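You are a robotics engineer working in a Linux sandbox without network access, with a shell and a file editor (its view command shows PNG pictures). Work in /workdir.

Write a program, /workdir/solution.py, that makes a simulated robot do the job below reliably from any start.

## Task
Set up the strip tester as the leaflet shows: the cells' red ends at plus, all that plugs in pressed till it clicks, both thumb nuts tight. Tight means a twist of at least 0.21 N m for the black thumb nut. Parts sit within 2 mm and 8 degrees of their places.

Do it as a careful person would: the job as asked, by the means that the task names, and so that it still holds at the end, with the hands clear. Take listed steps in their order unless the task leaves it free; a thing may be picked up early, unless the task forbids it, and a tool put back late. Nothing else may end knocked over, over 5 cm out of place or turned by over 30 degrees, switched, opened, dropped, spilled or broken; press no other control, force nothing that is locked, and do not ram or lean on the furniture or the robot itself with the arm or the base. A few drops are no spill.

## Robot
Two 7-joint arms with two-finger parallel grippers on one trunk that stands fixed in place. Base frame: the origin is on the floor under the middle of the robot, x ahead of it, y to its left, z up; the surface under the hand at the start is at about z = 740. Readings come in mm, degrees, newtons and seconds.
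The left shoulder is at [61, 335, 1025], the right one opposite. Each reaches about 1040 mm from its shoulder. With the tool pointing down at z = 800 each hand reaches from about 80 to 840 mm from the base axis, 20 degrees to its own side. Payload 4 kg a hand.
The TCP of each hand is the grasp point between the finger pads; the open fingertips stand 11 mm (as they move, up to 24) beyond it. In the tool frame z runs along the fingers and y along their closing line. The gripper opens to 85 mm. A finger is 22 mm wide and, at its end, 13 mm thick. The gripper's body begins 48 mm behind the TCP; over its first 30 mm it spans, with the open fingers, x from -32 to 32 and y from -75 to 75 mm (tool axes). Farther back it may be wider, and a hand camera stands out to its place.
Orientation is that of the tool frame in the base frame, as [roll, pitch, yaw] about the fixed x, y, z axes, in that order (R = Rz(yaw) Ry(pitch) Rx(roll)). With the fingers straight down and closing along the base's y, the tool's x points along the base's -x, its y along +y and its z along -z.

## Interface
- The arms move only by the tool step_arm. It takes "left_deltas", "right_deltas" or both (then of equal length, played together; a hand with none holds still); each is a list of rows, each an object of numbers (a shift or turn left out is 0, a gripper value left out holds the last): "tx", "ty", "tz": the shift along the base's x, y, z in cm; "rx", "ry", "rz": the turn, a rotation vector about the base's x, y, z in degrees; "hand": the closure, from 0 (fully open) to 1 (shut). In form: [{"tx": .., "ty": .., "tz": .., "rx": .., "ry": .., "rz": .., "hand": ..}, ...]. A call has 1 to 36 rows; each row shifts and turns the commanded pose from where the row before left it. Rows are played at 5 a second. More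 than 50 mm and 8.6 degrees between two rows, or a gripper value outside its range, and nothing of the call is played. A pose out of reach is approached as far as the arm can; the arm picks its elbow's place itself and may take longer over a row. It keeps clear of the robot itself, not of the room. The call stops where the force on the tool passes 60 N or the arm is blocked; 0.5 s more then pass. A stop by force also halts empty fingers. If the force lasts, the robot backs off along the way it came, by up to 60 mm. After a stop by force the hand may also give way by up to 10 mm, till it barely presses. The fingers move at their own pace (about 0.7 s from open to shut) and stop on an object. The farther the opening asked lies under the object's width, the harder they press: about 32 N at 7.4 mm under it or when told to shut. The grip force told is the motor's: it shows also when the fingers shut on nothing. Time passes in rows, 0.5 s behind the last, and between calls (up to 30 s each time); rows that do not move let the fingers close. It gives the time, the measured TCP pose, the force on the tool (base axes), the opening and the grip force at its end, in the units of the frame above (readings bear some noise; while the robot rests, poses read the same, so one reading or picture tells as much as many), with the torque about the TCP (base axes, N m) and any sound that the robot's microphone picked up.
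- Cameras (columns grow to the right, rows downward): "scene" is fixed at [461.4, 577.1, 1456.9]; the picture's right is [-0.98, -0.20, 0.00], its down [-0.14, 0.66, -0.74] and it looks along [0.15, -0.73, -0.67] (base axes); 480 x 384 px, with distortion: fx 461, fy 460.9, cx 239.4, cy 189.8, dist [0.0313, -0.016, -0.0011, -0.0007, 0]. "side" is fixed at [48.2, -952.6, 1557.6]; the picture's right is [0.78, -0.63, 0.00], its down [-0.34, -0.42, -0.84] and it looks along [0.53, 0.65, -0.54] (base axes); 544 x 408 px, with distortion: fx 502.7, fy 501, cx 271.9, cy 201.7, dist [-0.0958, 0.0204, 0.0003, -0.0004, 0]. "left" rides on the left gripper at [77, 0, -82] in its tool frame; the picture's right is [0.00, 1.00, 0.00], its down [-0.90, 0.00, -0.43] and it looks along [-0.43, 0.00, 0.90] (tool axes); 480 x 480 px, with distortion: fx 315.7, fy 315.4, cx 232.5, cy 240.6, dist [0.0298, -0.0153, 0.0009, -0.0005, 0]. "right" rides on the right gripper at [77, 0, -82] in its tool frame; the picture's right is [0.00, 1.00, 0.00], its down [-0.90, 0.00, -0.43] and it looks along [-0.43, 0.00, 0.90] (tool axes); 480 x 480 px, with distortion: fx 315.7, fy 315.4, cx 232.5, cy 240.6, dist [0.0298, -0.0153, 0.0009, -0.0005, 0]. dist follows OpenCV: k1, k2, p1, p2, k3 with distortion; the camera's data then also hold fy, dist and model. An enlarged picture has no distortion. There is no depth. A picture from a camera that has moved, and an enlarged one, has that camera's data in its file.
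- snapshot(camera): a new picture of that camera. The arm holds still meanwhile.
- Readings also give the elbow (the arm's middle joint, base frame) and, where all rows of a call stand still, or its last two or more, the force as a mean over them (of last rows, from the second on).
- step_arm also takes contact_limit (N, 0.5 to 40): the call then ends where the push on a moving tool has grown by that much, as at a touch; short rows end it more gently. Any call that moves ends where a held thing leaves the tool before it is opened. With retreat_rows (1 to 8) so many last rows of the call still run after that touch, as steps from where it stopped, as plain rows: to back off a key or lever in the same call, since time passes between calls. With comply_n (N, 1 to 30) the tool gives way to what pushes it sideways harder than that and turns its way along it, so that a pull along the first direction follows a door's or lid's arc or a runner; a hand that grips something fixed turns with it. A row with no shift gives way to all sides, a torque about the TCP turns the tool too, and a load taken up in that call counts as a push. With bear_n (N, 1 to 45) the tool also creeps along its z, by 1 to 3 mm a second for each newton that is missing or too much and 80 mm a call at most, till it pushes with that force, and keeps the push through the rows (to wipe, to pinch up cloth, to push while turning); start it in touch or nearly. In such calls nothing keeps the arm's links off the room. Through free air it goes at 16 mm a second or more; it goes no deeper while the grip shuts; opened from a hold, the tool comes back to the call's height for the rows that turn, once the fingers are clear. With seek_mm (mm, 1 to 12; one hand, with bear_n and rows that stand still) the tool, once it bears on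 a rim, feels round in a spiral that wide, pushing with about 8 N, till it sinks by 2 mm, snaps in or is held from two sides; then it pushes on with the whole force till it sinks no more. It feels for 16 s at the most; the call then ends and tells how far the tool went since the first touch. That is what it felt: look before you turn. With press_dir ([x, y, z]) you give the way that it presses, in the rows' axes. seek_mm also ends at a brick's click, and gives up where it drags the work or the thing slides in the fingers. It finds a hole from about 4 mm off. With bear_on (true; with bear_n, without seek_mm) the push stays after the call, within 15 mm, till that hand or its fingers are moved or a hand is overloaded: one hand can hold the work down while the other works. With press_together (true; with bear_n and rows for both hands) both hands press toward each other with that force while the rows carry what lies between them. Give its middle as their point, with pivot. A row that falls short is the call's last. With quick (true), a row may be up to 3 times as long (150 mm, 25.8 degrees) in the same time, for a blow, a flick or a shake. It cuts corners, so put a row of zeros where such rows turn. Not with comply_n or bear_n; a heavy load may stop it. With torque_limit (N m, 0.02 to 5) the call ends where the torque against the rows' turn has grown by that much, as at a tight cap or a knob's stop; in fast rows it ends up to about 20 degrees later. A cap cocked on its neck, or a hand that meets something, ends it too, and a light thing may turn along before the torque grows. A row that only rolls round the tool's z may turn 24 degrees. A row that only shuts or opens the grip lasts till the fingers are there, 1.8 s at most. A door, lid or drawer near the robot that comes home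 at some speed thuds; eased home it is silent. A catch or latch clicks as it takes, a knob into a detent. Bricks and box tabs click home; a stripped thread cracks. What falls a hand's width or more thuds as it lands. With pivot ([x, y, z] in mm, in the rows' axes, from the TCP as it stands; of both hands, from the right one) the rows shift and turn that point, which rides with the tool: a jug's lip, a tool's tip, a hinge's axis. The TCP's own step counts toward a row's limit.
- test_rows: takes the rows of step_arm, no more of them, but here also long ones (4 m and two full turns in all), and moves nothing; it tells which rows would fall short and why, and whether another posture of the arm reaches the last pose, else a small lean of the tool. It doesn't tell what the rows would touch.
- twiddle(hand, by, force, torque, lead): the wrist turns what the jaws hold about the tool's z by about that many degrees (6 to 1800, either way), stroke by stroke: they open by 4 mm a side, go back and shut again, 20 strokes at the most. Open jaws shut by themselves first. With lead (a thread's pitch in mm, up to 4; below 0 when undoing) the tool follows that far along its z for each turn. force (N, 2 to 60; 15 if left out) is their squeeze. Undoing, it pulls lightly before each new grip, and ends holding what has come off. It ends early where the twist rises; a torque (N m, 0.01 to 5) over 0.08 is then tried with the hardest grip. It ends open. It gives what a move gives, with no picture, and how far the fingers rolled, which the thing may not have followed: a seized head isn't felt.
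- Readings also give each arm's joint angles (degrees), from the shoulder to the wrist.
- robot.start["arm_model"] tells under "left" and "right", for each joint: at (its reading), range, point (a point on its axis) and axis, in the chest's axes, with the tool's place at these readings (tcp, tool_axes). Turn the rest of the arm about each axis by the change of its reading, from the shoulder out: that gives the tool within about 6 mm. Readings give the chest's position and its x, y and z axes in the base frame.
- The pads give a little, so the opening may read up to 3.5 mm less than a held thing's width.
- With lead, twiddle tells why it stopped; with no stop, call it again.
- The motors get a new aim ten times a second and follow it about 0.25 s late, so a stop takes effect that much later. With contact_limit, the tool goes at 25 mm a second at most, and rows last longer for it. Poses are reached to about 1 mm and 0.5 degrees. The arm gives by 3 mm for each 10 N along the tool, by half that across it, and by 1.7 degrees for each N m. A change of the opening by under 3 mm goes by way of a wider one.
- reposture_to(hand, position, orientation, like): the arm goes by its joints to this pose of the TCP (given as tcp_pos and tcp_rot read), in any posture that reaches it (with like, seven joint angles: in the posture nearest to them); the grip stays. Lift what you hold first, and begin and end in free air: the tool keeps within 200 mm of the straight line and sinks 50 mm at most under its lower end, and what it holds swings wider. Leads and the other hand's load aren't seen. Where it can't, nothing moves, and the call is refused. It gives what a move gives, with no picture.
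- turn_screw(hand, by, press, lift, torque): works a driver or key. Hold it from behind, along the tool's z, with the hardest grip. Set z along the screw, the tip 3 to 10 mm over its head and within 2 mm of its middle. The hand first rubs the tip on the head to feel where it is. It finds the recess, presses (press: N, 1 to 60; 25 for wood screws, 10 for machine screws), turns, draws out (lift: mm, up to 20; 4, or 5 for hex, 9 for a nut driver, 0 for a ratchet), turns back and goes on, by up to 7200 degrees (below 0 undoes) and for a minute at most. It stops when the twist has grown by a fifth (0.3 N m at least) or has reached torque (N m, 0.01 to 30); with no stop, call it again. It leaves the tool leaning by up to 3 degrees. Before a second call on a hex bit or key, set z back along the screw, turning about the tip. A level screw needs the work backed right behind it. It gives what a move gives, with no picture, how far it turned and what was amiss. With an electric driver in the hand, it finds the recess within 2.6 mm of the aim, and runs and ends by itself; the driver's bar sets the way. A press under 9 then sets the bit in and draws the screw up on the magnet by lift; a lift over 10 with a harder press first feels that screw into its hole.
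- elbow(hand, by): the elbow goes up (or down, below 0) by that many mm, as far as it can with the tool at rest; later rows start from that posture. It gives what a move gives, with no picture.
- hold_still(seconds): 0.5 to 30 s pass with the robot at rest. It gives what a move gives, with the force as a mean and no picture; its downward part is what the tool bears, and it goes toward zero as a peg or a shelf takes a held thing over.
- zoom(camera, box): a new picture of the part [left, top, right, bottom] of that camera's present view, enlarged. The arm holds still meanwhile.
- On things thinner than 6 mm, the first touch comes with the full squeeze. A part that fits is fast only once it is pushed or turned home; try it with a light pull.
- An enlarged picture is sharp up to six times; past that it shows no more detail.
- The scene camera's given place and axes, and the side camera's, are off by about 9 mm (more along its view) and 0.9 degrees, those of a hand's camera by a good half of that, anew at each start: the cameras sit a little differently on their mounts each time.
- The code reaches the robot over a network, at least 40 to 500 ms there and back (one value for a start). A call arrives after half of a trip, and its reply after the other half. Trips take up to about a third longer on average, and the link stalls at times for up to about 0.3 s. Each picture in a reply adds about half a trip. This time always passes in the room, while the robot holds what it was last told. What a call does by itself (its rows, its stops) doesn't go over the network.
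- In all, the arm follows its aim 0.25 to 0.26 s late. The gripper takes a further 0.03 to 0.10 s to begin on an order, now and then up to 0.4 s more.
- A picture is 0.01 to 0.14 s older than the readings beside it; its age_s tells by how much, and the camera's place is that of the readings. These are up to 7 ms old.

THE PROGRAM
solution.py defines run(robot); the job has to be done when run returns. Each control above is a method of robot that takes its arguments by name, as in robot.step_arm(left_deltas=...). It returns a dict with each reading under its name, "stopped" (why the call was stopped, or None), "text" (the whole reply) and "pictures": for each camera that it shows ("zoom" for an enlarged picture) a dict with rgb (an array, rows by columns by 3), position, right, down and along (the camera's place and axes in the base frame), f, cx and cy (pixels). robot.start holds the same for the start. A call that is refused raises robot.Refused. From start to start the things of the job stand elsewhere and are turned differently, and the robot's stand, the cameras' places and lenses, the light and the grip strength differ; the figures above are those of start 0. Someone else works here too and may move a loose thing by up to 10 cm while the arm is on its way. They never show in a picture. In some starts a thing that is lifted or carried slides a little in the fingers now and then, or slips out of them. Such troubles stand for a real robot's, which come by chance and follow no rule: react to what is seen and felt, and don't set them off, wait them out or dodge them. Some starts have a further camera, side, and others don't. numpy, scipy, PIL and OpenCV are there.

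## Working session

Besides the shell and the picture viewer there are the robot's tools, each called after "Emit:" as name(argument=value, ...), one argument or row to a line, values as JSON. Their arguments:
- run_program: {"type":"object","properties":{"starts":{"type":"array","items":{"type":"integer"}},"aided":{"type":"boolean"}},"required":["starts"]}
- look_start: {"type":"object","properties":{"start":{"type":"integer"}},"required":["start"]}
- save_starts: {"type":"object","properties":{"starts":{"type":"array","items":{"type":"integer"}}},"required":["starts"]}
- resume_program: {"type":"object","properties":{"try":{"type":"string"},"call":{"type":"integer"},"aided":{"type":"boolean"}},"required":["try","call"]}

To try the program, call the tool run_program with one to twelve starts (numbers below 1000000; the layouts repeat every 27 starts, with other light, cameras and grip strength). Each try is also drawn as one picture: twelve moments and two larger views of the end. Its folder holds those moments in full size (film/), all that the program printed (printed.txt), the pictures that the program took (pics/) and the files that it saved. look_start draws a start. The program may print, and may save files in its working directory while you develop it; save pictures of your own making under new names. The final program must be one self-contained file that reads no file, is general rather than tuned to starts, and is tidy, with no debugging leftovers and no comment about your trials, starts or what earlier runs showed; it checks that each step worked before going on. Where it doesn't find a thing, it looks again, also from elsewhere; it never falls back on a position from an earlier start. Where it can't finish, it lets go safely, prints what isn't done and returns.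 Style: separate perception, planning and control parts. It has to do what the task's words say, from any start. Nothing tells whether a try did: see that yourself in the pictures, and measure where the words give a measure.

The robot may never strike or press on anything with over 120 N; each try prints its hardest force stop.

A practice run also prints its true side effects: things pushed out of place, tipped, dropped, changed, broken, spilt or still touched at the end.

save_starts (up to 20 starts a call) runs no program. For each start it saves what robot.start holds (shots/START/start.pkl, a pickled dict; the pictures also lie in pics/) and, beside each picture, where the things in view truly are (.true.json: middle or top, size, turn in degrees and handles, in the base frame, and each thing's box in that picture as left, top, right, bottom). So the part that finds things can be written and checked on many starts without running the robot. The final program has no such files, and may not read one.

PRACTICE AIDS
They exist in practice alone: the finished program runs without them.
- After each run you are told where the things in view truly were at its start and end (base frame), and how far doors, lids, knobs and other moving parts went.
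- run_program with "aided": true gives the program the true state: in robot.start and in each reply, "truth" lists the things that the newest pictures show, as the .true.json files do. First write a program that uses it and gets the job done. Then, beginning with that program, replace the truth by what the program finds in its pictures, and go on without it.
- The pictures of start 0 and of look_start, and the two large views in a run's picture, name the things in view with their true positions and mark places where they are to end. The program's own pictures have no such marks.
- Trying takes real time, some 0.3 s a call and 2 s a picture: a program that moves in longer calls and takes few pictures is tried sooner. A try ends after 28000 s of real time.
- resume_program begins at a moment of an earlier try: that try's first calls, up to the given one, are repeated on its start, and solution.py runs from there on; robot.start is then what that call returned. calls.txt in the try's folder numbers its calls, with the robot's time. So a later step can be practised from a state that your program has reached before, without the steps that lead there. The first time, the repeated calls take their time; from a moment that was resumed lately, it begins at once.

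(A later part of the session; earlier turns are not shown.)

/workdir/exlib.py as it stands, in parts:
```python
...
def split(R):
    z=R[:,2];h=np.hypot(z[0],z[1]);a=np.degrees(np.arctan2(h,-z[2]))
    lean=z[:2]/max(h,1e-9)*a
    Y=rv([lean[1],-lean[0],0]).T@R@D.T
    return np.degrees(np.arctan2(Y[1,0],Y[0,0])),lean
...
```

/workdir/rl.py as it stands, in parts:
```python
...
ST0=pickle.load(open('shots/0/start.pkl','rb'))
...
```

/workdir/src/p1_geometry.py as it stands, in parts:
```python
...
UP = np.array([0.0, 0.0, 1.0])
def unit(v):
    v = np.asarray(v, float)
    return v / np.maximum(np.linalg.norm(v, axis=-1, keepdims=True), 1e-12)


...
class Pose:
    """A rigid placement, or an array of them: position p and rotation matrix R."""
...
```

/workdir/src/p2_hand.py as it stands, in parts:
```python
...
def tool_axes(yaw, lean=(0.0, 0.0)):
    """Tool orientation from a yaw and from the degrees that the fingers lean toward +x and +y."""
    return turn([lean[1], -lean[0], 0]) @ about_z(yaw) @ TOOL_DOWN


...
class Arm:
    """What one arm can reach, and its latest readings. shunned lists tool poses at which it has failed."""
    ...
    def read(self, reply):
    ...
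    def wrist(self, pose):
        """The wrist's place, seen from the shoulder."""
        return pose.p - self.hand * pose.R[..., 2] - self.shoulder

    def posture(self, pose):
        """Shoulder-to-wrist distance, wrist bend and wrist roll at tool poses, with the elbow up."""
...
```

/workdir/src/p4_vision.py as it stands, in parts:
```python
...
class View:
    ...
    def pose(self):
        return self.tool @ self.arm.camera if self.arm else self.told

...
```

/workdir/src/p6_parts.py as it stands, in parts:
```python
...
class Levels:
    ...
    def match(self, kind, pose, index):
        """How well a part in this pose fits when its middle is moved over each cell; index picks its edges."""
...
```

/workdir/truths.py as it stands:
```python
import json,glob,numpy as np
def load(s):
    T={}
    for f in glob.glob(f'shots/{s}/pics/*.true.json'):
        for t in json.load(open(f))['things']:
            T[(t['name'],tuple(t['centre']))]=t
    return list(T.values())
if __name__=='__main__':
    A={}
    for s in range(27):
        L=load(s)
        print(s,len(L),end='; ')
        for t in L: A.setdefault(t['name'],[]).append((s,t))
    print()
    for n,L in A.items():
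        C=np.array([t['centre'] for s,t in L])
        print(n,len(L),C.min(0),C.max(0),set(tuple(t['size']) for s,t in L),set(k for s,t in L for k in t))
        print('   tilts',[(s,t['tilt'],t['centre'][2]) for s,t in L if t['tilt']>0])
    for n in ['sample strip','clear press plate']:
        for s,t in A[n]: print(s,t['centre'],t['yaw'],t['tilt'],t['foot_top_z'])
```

```bash
cd /workdir && export OMP_NUM_THREADS=1 OPENBLAS_NUM_THREADS=1 && cat > t_post.py <<'E'
exec(open('rl.py').read())
import re
A={n[0].upper():Arm(n,ST0) for n in('left','right')}
def inplane(a,pose):
    line=a.wrist(pose);s=np.linalg.norm(line);al=line/s
    c=np.clip((a.fore**2+s*s-a.upper**2)/(2*a.fore*s),-1,1);up=unit(UP-al[2]*al);sn=np.sqrt(1-c*c)
    f=al*c-up*sn;n=-al*sn-up*c;z=pose.R[:,2]
    return np.degrees(np.arctan2(z@n,z@f)),np.degrees(np.arcsin(z@np.cross(f,n)))
rows=[]
for d in sorted(glob.glob('runs/01[5-9]_*')):
    if not os.path.exists(d+'/log.txt'):continue
    prev={}
    for l in open(d+'/log.txt'):
        m=re.match(r'\s*([\d.]+)\s+\. (travel|glide) ([LR]) \d+ \[(.*?)\] y(-?\d+) l\[(.*?)\].* sw(\d+) ([-\d,]+)',l)
        if not m:continue
        a=A[m[3]];p=Pose(np.array(m[4].split(),float),tool_axes(float(m[5]),np.array(m[6].split(),float)));j=np.array(m[8].split(','),float)
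        ip,lat=inplane(a,p);rows.append((d,float(m[1]),m[3],ip,lat,a.posture(p)[0],int(m[7]),j,prev.get(m[3])));prev[m[3]]=(j[5],int(m[7]),ip)
print(len(rows))
for r in rows:
    if (r[3]<28 or r[7][5]<20 or r[6]>55) and r[8] and r[8][0]>0 and r[8][1]<70: print(r[0][5:],r[1],r[2],'ip%.0f lat%.0f st%.0f sw%d'%r[3:7],r[7].astype(int),'prev j5 %.0f sw%d ip%.0f'%r[8])
E
python3 t_post.py; for d in runs/01[5-9]_*; do echo $d $(grep comes_tight $d/log.txt | sed -E 's/.* l\[ *(-?[0-9]+) +(-?[0-9]+)\].*T \[.* (-?[0-9]+)\] w[0-9.]+\/([0-9]+).*/\3/' | head -40| tr '\n' ' ') g$(grep comes_tight $d/log.txt | head -1 | sed -E 's/.*\/([0-9]+) sw.*/\1/'); done
```

```text
1801
017_start121 319.7 L ip25 lat-8 st515 sw5 [  2  45  -4  92 -12  25  34] prev j5 29 sw3 ip28
017_start126 161.7 L ip27 lat0 st362 sw11 [ 25  31  22 124 -23  29  88] prev j5 40 sw11 ip39
017_start126 187.1 L ip28 lat10 st347 sw11 [ 46  30  22 128  -3  26  80] prev j5 39 sw9 ip40
017_start126 325.4 L ip11 lat-26 st342 sw2 [  7  17  -3 127 -68  28 110] prev j5 50 sw2 ip51
017_start126 358.9 L ip22 lat32 st384 sw28 [107  30  59 121  11  21 -45] prev j5 59 sw29 ip60
017_start126 361.2 L ip26 lat4 st402 sw10 [ 64  15  33 117 -16  26 -21] prev j5 21 sw28 ip22
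017_start126 385.8 L ip26 lat4 st402 sw7 [ 21  16 -21 115  21  28  44] prev j5 74 sw8 ip75
017_start126 418.6 R ip27 lat-5 st420 sw0 [ 43  17   3 113   8  27  52] prev j5 34 sw2 ip32
017_start126 450.5 R ip26 lat-33 st411 sw24 [102  30  50 116  20  26 -57] prev j5 55 sw21 ip52
017_start126 479.3 R ip27 lat-5 st420 sw1 [ 43  17   2 113   8  27  52] prev j5 34 sw1 ip32
017_start126 515.3 L ip22 lat32 st384 sw5 [ 77  21  16 120  53  33 -87] prev j5 61 sw3 ip60
017_start126 545.7 L ip26 lat4 st401 sw10 [ 13  17 -31 115  29  28  16] prev j5 57 sw11 ip55
017_start126 583.0 R ip26 lat-33 st411 sw14 [ 90  26  32 116  38  30 -74] prev j5 52 sw12 ip51
017_start126 616.5 L ip25 lat4 st401 sw22 [ -4  24 -55 115  47  36   0] prev j5 62 sw24 ip55
017_start132 323.2 L ip11 lat55 st282 sw29 [ 57  68 -28 138  85  83 153] prev j5 79 sw3 ip77
018_start113 250.9 L ip27 lat-0 st362 sw7 [ 41  30  16 124 -17  28 -16] prev j5 39 sw7 ip39
018_start113 297.1 L ip20 lat-29 st398 sw13 [-19  25 -28 116 -42  26  71] prev j5 28 sw3 ip28
018_start113 323.8 L ip24 lat-3 st376 sw3 [ 11  12 -13 120   0  24  56] prev j5 72 sw7 ip70
018_start113 326.8 L ip21 lat-32 st358 sw11 [-29  22 -29 123 -49  29  85] prev j5 24 sw3 ip24
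018_start113 383.4 L ip26 lat-10 st382 sw6 [-14  14 -20 119 -11  27  83] prev j5 56 sw0 ip56
018_start113 516.0 L ip26 lat-30 st459 sw10 [-11  30 -18 104 -40  33  69] prev j5 33 sw2 ip33
018_start113 705.5 L ip26 lat-8 st378 sw4 [ 28  11 -13 120 -12  27  10] prev j5 32 sw4 ip28
018_start113 739.1 L ip26 lat5 st383 sw3 [ 34  11 -10 119  16  27  25] prev j5 65 sw4 ip65
018_start113 811.4 L ip27 lat-24 st502 sw16 [ -1  32 -26  95 -20  29  37] prev j5 44 sw9 ip43
018_start113 818.4 L ip26 lat-32 st440 sw29 [-13  44 -42 108  -9  26  80] prev j5 77 sw6 ip78
018_start113 820.4 L ip17 lat-31 st445 sw30 [ -6  51 -39 107  -7  18  78] prev j5 26 sw29 ip26
018_start113 962.2 L ip24 lat-26 st483 sw24 [-14  37 -38  98  -8  25  34] prev j5 38 sw13 ip36
018_start113 1099.2 L ip19 lat-26 st433 sw29 [-25  36 -51 109   6  20  21] prev j5 38 sw21 ip32
018_start113 1139.5 L ip23 lat-27 st438 sw25 [-24  31 -47 107  -7  24  33] prev j5 38 sw14 ip35
018_start122 7.9 L ip75 lat0 st583 sw60 [145 -51  99  78  50  91 115] prev j5 93 sw63 ip75
018_start122 9.9 L ip76 lat0 st600 sw57 [160 -51 102  74  50  91 105] prev j5 91 sw60 ip75
018_start122 12.8 L ip80 lat1 st676 sw77 [175 -68  96  49  71  98  62] prev j5 91 sw57 ip76
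018_start122 18.9 L ip51 lat2 st584 sw64 [148 -56  99  78  69  75 -29] prev j5 77 sw60 ip53
018_start122 20.8 L ip50 lat-2 st581 sw66 [136 -57  96  78  68  74 -18] prev j5 75 sw64 ip51
018_start122 23.6 L ip35 lat-4 st546 sw59 [129 -49  95  86  71  59 -60] prev j5 74 sw66 ip50
018_start122 25.3 L ip37 lat-0 st560 sw57 [136 -48  97  83  71  61 -63] prev j5 59 sw59 ip35
018_start122 30.8 L ip71 lat0 st468 sw81 [102 -55  65 103  49 101  72] prev j5 61 sw57 ip37
018_start122 129.5 L ip24 lat19 st505 sw16 [ 53  32  31  96   3  23 -12] prev j5 72 sw15 ip72
018_start122 142.1 L ip21 lat20 st508 sw16 [ 53  36  29  95   6  22 -18] prev j5 70 sw18 ip71
018_start122 165.1 L ip22 lat21 st474 sw11 [ 53  28  25 102  22  23 -32] prev j5 67 sw15 ip68
018_start122 317.9 L ip26 lat-4 st406 sw11 [ -5  18 -28 114  10  27  51] prev j5 63 sw11 ip60
018_start122 321.2 L ip24 lat-33 st396 sw26 [-42  32 -47 115 -21  26  60] prev j5 27 sw11 ip26
018_start122 427.9 L ip-17 lat-14 st352 sw37 [-40  48 -52 123 -47 -23 -99] prev j5 94 sw3 ip94
018_start122 563.1 L ip23 lat21 st515 sw7 [ 46  35  13  93  32  26 -42] prev j5 75 sw3 ip73
018_start122 605.2 L ip20 lat-19 st507 sw23 [  4  40 -34  94   3  21  11] prev j5 45 sw16 ip42
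018_start122 717.6 L ip20 lat-19 st507 sw24 [  4  40 -35  94   6  20   9] prev j5 46 sw16 ip42
018_start122 833.6 L ip27 lat-16 st332 sw3 [-23   6 -11 128 -30  31 115] prev j5 49 sw0 ip49
018_start122 859.2 L ip27 lat40 st413 sw20 [ 55  48  29 115  40  31  50] prev j5 41 sw16 ip39
018_start122 972.7 L ip21 lat-29 st420 sw16 [-18  28 -31 111 -35  25  62] prev j5 30 sw4 ip30
018_start122 999.5 L ip21 lat-28 st421 sw19 [-21  29 -36 111 -28  24  56] prev j5 30 sw6 ip30
018_start122 1098.1 L ip26 lat17 st523 sw4 [ 35  31  11  91  22  28 -25] prev j5 75 sw0 ip74
018_start122 1201.1 L ip27 lat18 st539 sw5 [ 38  34  10  88  26  30 -30] prev j5 80 sw4 ip80
018_start122 1231.9 L ip27 lat8 st380 sw1 [ 21  11   1 120  18  28 -14] prev j5 46 sw2 ip42
018_start122 1234.9 L ip28 lat-11 st384 sw2 [ -2  12  -3 119 -21  30  -4] prev j5 28 sw1 ip27
018_start122 1315.6 L ip27 lat21 st526 sw7 [ 30  33 -10  90  48  37 -52] prev j5 80 sw12 ip78
018_start122 1551.1 L ip18 lat29 st385 sw4 [ 64  21  12 120  56  29 -81] prev j5 61 sw2 ip58
018_start122 1581.2 L ip18 lat29 st383 sw5 [ 67  20  15 120  55  29 -80] prev j5 61 sw2 ip58
018_start122 1653.8 L ip17 lat29 st388 sw5 [ 67  21  17 120  54  27 -79] prev j5 61 sw0 ip58
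018_start122 1729.5 L ip13 lat-45 st285 sw16 [-54  37 -26 136 -70  32  24] prev j5 87 sw11 ip88
018_start122 1731.6 L ip-5 lat-45 st273 sw23 [-50  47 -30 138 -96  23  49] prev j5 32 sw16 ip13
018_start122 1895.2 L ip9 lat25 st330 sw8 [ 44  26 -16 129  78  33 142] prev j5 93 sw1 ip93
018_start122 1897.4 L ip-1 lat24 st329 sw8 [ 45  34 -13 130  94  32 126] prev j5 33 sw8 ip9
018_start122 1989.5 L ip18 lat-29 st386 sw10 [-13  23 -21 118 -51  27  98] prev j5 52 sw6 ip53
018_start122 2030.0 L ip-7 lat34 st386 sw15 [ 69  39  25 120 104  20 117] prev j5 84 sw11 ip85
018_start122 2032.1 L ip-14 lat32 st396 sw12 [ 62  45  18 118 118  24 104] prev j5 20 sw15 ip-7
018_start122 2081.4 L ip19 lat-28 st402 sw3 [  2  23  -4 115 -56  33  81] prev j5 28 sw0 ip28
018_start122 2123.9 L ip20 lat-29 st408 sw5 [ -2  23  -8 114 -54  33  80] prev j5 30 sw1 ip29
018_start122 2179.6 L ip16 lat-26 st393 sw9 [ -4  23 -19 117 -51  24  72] prev j5 30 sw3 ip29
018_start122 2221.9 L ip18 lat-28 st404 sw12 [-13  25 -24 115 -45  25  71] prev j5 29 sw3 ip29
018_start122 2246.2 L ip28 lat-11 st382 sw6 [-13  12 -16 119 -15  29  90] prev j5 55 sw2 ip56
018_start122 2549.2 R ip28 lat15 st334 sw0 [-17   5  -6 128 -30  32 115] prev j5 56 sw0 ip44
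018_start122 2676.8 R ip28 lat11 st385 sw3 [ -8  12 -10 119 -19  29  94] prev j5 48 sw5 ip37
018_start122 2771.8 R ip16 lat26 st395 sw5 [  4  22  -9 118 -57  27  98] prev j5 88 sw4 ip89
018_start122 2863.8 L ip15 lat44 st429 sw6 [ 84  42  11 112  71  39 -49] prev j5 71 sw3 ip71
018_start122 2865.9 L ip7 lat43 st431 sw9 [ 84  49  14 111  78  34 -58] prev j5 39 sw6 ip15
018_start122 2877.2 L ip28 lat11 st417 sw7 [ 45  18 -16 113  31  32  -2] prev j5 60 sw9 ip58
018_start122 2881.0 L ip26 lat-8 st411 sw7 [ 25  18 -18 114  -5  27 -16] prev j5 32 sw7 ip28
018_start122 2932.8 L ip28 lat-7 st406 sw8 [ 22  16 -22 115  -2  27  -1] prev j5 34 sw8 ip29
018_start122 2970.2 L ip-36 lat-16 st270 sw46 [ -6  53 -62 139 -31 -41 -66] prev j5 56 sw12 ip57
018_start122 2987.6 L ip27 lat11 st400 sw6 [ 76  15  22 117  10  27  36] prev j5 56 sw13 ip57
018_start122 2991.5 L ip26 lat-8 st393 sw4 [ 56  14  21 118 -30  29  27] prev j5 27 sw6 ip27
018_start122 3040.2 L ip27 lat11 st399 sw6 [ 75  15  21 118  10  27  37] prev j5 56 sw11 ip57
018_start122 3044.0 L ip25 lat-8 st392 sw5 [ 55  14  20 118 -30  29  27] prev j5 27 sw6 ip27
018_start122 3114.0 L ip17 lat-27 st388 sw10 [ -9  23 -21 118 -50  26  94] prev j5 54 sw5 ip54
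018_start122 3146.7 L ip16 lat-27 st388 sw10 [ -9  23 -20 117 -50  26  75] prev j5 28 sw2 ip28
018_start122 3175.8 L ip15 lat-26 st392 sw13 [-10  24 -27 117 -44  21  66] prev j5 30 sw4 ip29
018_start122 3217.0 L ip18 lat-28 st403 sw16 [-19  28 -33 114 -36  23  63] prev j5 29 sw4 ip29
018_start122 3280.0 L ip23 lat16 st507 sw1 [27 37  3 94 31 27 32] prev j5 76 sw10 ip77
018_start122 3282.5 L ip17 lat16 st510 sw3 [28 44  6 93 33 21 29] prev j5 27 sw1 ip23
018_start122 3397.8 L ip19 lat28 st400 sw1 [ 55  21   5 117  57  31 -79] prev j5 66 sw9 ip61
018_start122 3470.1 L ip22 lat16 st538 sw4 [ 24  38  -5  87  41  28 -39] prev j5 76 sw4 ip75
018_start122 3499.2 L ip24 lat16 st554 sw4 [ 26  40  -3  84  39  29 -58] prev j5 63 sw1 ip59
018_start122 3601.2 L ip27 lat18 st536 sw9 [ 24  34 -13  87  46  36 -46] prev j5 84 sw19 ip80
018_start122 3734.2 L ip23 lat30 st421 sw1 [ 58  24  -1 113  57  37 -84] prev j5 69 sw11 ip63
018_start122 4031.2 L ip15 lat-20 st443 sw19 [-59  32 -33 106 -11  16  24] prev j5 68 sw24 ip65
018_start122 4101.8 L ip24 lat21 st526 sw2 [ 70  36   4  91  40  29 -18] prev j5 79 sw24 ip79
018_start122 4173.9 L ip27 lat21 st527 sw4 [ 42  32   9  91  31  30 -39] prev j5 78 sw6 ip79
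018_start122 4185.7 L ip24 lat17 st495 sw2 [ 28  27  -2  97  38  29 -39] prev j5 72 sw2 ip70
018_start122 4241.9 L ip19 lat27 st412 sw1 [ 54  23   4 114  57  31 -78] prev j5 65 sw7 ip61
018_start122 4270.2 L ip18 lat27 st406 sw1 [ 52  22   3 116  59  30 -78] prev j5 64 sw5 ip60
018_start122 4371.4 L ip26 lat16 st520 sw12 [ 15  31 -20  91  50  36 -45] prev j5 80 sw22 ip75
018_start122 4527.1 L ip25 lat17 st526 sw12 [ 17  34 -18  90  52  35 -47] prev j5 78 sw15 ip75
018_start122 4602.8 L ip22 lat15 st541 sw15 [ 14  40 -20  86  57  33 -48] prev j5 78 sw19 ip75
018_start122 4706.6 L ip28 lat18 st574 sw14 [ 22  44 -18  78  52  39 -48] prev j5 64 sw29 ip57
018_start122 4736.5 L ip28 lat-11 st381 sw27 [-50  24 -66 118  29  31  48] prev j5 63 sw25 ip56
018_start122 4834.0 L ip23 lat30 st420 sw1 [ 62  24   5 113  55  35 -82] prev j5 68 sw8 ip64
018_start122 4876.8 L ip19 lat28 st399 sw3 [ 60  22   9 117  56  30 -80] prev j5 63 sw4 ip60
018_start122 4906.8 L ip18 lat18 st456 sw3 [ 28  26  -4 105  50  26 -52] prev j5 65 sw4 ip63
018_start122 5083.0 R ip26 lat22 st541 sw5 [ -5  38   9  87 -51  37 108] prev j5 62 sw27 ip52
018_start122 5109.6 R ip26 lat22 st540 sw3 [ -7  38   6  87 -48  36 106] prev j5 60 sw23 ip51
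018_start122 5186.8 L ip16 lat-20 st445 sw21 [-61  32 -35 106  -6  16  20] prev j5 68 sw25 ip65
019_start135 124.3 R ip25 lat38 st497 sw39 [-14  55 -48  96   0  26  73] prev j5 72 sw14 ip71
019_start135 126.2 R ip19 lat37 st509 sw39 [ -7  60 -45  94   1  21  71] prev j5 26 sw39 ip25
019_start135 162.6 R ip12 lat36 st419 sw37 [-30  50 -49 112  -4  13  73] prev j5 72 sw47 ip74
019_start135 164.5 R ip5 lat34 st435 sw36 [-22  56 -45 108  -4   8  72] prev j5 13 sw37 ip12
019_start135 204.2 R ip-17 lat16 st343 sw55 [-20  58 -70 126 -59 -36 -79] prev j5 74 sw46 ip75
019_start135 387.9 L ip-21 lat-18 st445 sw43 [-32  60 -50 106 -30 -22  75] prev j5 71 sw3 ip71
019_start136 317.2 L ip25 lat-3 st481 sw12 [-11  37 -17  99  18  27  -8] prev j5 93 sw41 ip91
019_start136 319.8 L ip19 lat-1 st491 sw11 [ -8  44 -14  97  20  21  -9] prev j5 27 sw12 ip25
019_start136 729.4 R ip27 lat-21 st652 sw13 [ 14  62 -14  56  56  39 111] prev j5 71 sw5 ip71
019_start136 746.5 R ip23 lat-22 st603 sw12 [ 28  52 -14  71  60  37 103] prev j5 43 sw17 ip34
019_start136 755.5 R ip25 lat-23 st582 sw12 [ 29  45 -14  77  59  39 102] prev j5 37 sw12 ip23
019_start137 141.2 R ip25 lat16 st478 sw2 [ 35  41   4 102 -39  30 -96] prev j5 38 sw4 ip33
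019_start137 261.6 L ip27 lat-25 st506 sw6 [-16  42  -8  94 -38  33  86] prev j5 82 sw12 ip81
019_start137 263.6 L ip21 lat-24 st517 sw8 [-14  49 -10  91 -39  28  88] prev j5 33 sw6 ip27
019_start137 361.8 R ip13 lat-31 st325 sw3 [  71   16   14  131   66   29 -118] prev j5 45 sw2 ip46
019_start142 21.4 L ip27 lat6 st450 sw2 [ 16  11   9 106   6  27   7] prev j5 29 sw2 ip29
019_start142 200.5 L ip28 lat-30 st468 sw8 [-10  31 -13 102 -43  36  72] prev j5 33 sw0 ip32
019_start142 578.3 R ip15 lat20 st445 sw12 [  7  29 -23 108 -31  18  43] prev j5 49 sw18 ip49
019_start142 683.8 R ip27 lat20 st526 sw8 [ 16  33 -11  91 -28  30  37] prev j5 87 sw4 ip87
runs/015_start4 g
runs/015_start6 g
runs/016_start6 g
runs/017_start114 g
runs/017_start121 -5 19 17 28 20 43 -2 6 9 13 16 14 9 14 20 24 28 31 36 g33
runs/017_start126 g
runs/017_start132 g
runs/018_start113 g
runs/018_start122 g
runs/019_start135 g
runs/019_start136 10 14 28 26 28 19 11 16 15 8 13 9 22 24 29 19 -3 24 14 14 19 1 15 12 6 13 28 35 -1 -5 15 11 18 14 15 12 -2 9 27 27 g22
runs/019_start137 14 16 28 25 48 9 11 17 31 25 27 37 g33
runs/019_start142 -5 20 20 26 25 35 32 -5 22 18 25 30 28 30 40 g36
```

```bash
cd /workdir && export OMP_NUM_THREADS=1 OPENBLAS_NUM_THREADS=1 && cp -r src src_old4 && grep -n "posture(" src/p*.py t_*.py | cut -c1-140; python3 - <<'E'
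import pickle,glob
for k in range(29):
    s=pickle.load(open(f'shots/{k}/start.pkl','rb'))
    print(k,[round(x) for x in s['left_joint angles']],[round(x) for x in s['right_joint angles']],[round(x) for x in s['left_tcp_pos']],[round(x) for x in s['right_tcp_pos']])
E
cat t_plan.py
```

```text
src/p2_hand.py:132:    def posture(self, pose):
src/p2_hand.py:144:        stretch, bend, roll = self.posture(pose)
src/p2_hand.py:185:        rolls = self.posture(Pose.stack(between(swing, np.linspace(0, 1, 9))))[2]
src/p8_plan.py:133:                + (angle_between(tool.R[..., 2], -UP) / 45) ** 2 + np.abs(arm.posture(tool)[2] - arm.joints[6]) / 700)
src/p8b_route.py:81:    return poses, arm.strain(poses) + (angle_between(lines, sight) / 15) ** 2 + np.abs(arm.posture(poses)[2] - arm.joint
t_h2.py:10:        a=arms[0] if p.centre[1]>0 else arms[1];po=np.array(a.posture(t)).T
t_hard.py:11:    c,a,t,w,p,rel,q=worst;print(arg,a.name,c,q,t.p,yaw_and_lean(t.R),np.round(a.posture(t)),a.strain(t),p.centre,p.pose.tilt)
t_post.py:17:        ip,lat=inplane(a,p);rows.append((d,float(m[1]),m[3],ip,lat,a.posture(p)[0],int(m[7]),j,prev.get(m[3])));prev[m[3]]=(j[5
t_route.py:4:    for a in arms:a.aim=a.pose=a.home;a.joints[6]=a.posture(a.home)[2]
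t_route.py:13:        t0=time.time();a,st=nut_stroke(Relief(b,nut),arms,nut.pose.raised(-7.5),None);print(' nut',a.name,len(st),yaw_and_lean
0 [7, 22, -32, 84, 12, 77, 140] [-27, 32, -67, 82, 29, 85, 142] [445, 116, 1040] [489, -238, 1054]
1 [-32, 27, -67, 79, 25, 90, 147] [1, 22, -39, 85, 14, 78, 139] [476, 263, 1095] [441, -129, 1044]
2 [-36, 26, -84, 86, 26, 91, 133] [-13, 17, -48, 87, 13, 82, 144] [409, 211, 1102] [425, -176, 1075]
3 [-15, 23, -60, 82, 20, 87, 136] [-30, 22, -72, 87, 21, 87, 138] [432, 157, 1089] [414, -199, 1092]
4 [5, 18, -31, 78, 9, 87, 145] [-5, 19, -42, 86, 13, 80, 142] [437, 142, 1102] [433, -154, 1060]
5 [1, 12, -26, 90, 5, 79, 153] [0, 33, -40, 73, 21, 81, 142] [419, 188, 1067] [526, -136, 1023]
6 [18, 36, -24, 55, 14, 92, 142] [-45, 32, -83, 86, 32, 90, 142] [540, 62, 1068] [455, -297, 1077]
7 [-39, 29, -74, 84, 28, 88, 146] [0, 30, -36, 74, 17, 81, 145] [465, 281, 1075] [520, -157, 1033]
8 [3, 12, -24, 82, 5, 87, 153] [-16, 27, -47, 82, 20, 79, 148] [422, 182, 1113] [496, -222, 1038]
9 [-21, 25, -47, 88, 19, 75, 151] [-11, 29, -46, 78, 21, 81, 146] [484, 246, 1019] [508, -194, 1040]
10 [4, 18, -30, 85, 9, 79, 145] [-3, 19, -40, 87, 12, 78, 142] [437, 144, 1058] [435, -149, 1052]
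11 [18, 22, -21, 80, 8, 79, 142] [20, 32, 50, 76, -24, 82, -151] [451, 90, 1048] [551, -409, 1026]
12 [-8, 22, -32, 79, 12, 82, 156] [-25, 31, -65, 78, 28, 88, 142] [495, 223, 1061] [493, -229, 1069]
13 [-7, 14, -38, 80, 8, 90, 150] [-12, 19, -50, 86, 15, 82, 142] [422, 184, 1124] [428, -167, 1070]
14 [40, 23, 66, 83, -21, 87, -154] [15, 22, -23, 80, 9, 80, 142] [482, 360, 1082] [449, -97, 1053]
15 [121, -39, 76, 91, 38, 98, 137] [7, 18, -30, 73, 9, 91, 145] [430, 333, 1094] [440, -134, 1125]
16 [13, 21, -26, 79, 9, 82, 142] [36, 27, 63, 82, -24, 85, -153] [447, 106, 1067] [509, -358, 1055]
17 [-22, 23, -47, 86, 17, 78, 153] [-3, 20, -41, 84, 13, 81, 141] [481, 252, 1041] [437, -144, 1065]
18 [109, -28, 80, 90, 28, 95, 152] [22, 24, -18, 70, 7, 87, 140] [407, 360, 1121] [455, -65, 1088]
19 [-8, 21, -29, 84, 10, 77, 158] [1, 17, -34, 76, 9, 90, 146] [489, 238, 1040] [433, -153, 1120]
20 [-7, 17, -22, 82, 6, 83, 165] [-11, 30, -47, 79, 22, 80, 144] [477, 260, 1081] [510, -189, 1031]
21 [140, -46, 85, 90, 46, 93, 126] [-16, 15, -48, 87, 11, 83, 147] [479, 258, 1033] [418, -191, 1086]
22 [3, 16, -30, 83, 8, 83, 147] [-26, 31, -61, 87, 28, 78, 143] [434, 152, 1082] [488, -239, 1019]
23 [-8, 20, -30, 81, 10, 82, 159] [-39, 34, -81, 84, 34, 90, 140] [488, 238, 1065] [470, -274, 1071]
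24 [-56, 33, -90, 93, 33, 88, 145] [28, 23, -9, 71, 3, 86, 143] [428, 335, 1064] [456, -64, 1082]
25 [-4, 16, -38, 82, 10, 85, 146] [-38, 32, -75, 89, 31, 83, 142] [429, 164, 1095] [468, -276, 1040]
26 [-37, 34, -76, 88, 32, 84, 140] [-17, 30, -54, 80, 24, 82, 144] [472, 269, 1040] [502, -207, 1042]
27 [7, 17, -28, 80, 8, 85, 146] [-25, 30, -64, 79, 27, 87, 143] [438, 139, 1090] [492, -232, 1066]
28 [-7, 24, -34, 79, 13, 81, 154] [-27, 32, -68, 79, 29, 88, 141] [500, 213, 1054] [489, -237, 1070]
exec(open('t_bench.py').read().rsplit("if __name__",1)[0])
def frontier(step,todo):
    if step[0][0] is not BLOCK or len(todo)==len(step):return todo
    i=[step.index(t) for t in step if t not in todo]
    return [t for t in todo if step.index(t) in(min(i)-1,max(i)+1)]
for k in sys.argv[1:]:
    b,arms=make_bench(k);T=b.tester.pose;busy=None;t0=time.time();print('layout',k,T.p[:2].round(),end=': ')
    for step in LEAFLET:
        todo=list(step);n=0
        while todo and n<12:
            n+=1;fr=frontier(step,todo);kind=fr[0][0]
            if kind is BLOCK and len(todo)==6: fr=[min(todo,key=lambda t:abs((T@t[1]).p[1]))]
            fr=[t for t in fr if t[0] is kind];goals=[T@t[1] for t in fr]
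            m=best_move(b,arms,[p for p in b.loose if p.kind is kind],goals,busy)
            if m is None: print('NONE',kind.name);break
            busy=m.arm;b.loose.remove(m.part)
            g=m.part.pose.inverse()@m.pick
            from copy import copy
            gs=grasps_of(kind);al=(Pose.stack([m.part.pose])[0]@kind.turns)[:,None]@gs.poses[None];d=np.linalg.norm(al.p-m.pick.p,axis=-1)+np.abs(al.R-m.pick.R).sum((-1,-2))*10
            gi=np.unravel_index(d.argmin(),d.shape);c,tl=stances(m.arm,kind,m.goal,gs[[gi[1]]],Relief(b),m.fitting);tip=((tl[0]@gs.poses[gi[1]].inverse())@kind.turns).tilt.min()
            if m.cost>9: print(f"[put{c[0]:.0f} q{gs.costs[gi[1]]:.1f} tip{tip:.0f} lean{angle_between(tl.R[0,:,2],-UP):.0f}]",end='')
            print(f"{kind.name.split()[-1][:3]}{m.arm.name[0].upper()}{'' if m.fitting else '*'}{m.cost:.1f}/{angle_between(m.pick.R[:,2],-UP):.0f}°w{m.width:.0f}",end=' ',flush=True)
            if m.fitting: b.fitted.append(Part(kind,m.goal));todo.remove(fr[goals.index(m.goal)])
            else: b.loose.append(Part(kind,m.goal))
    print(round(time.time()-t0),'s')
```

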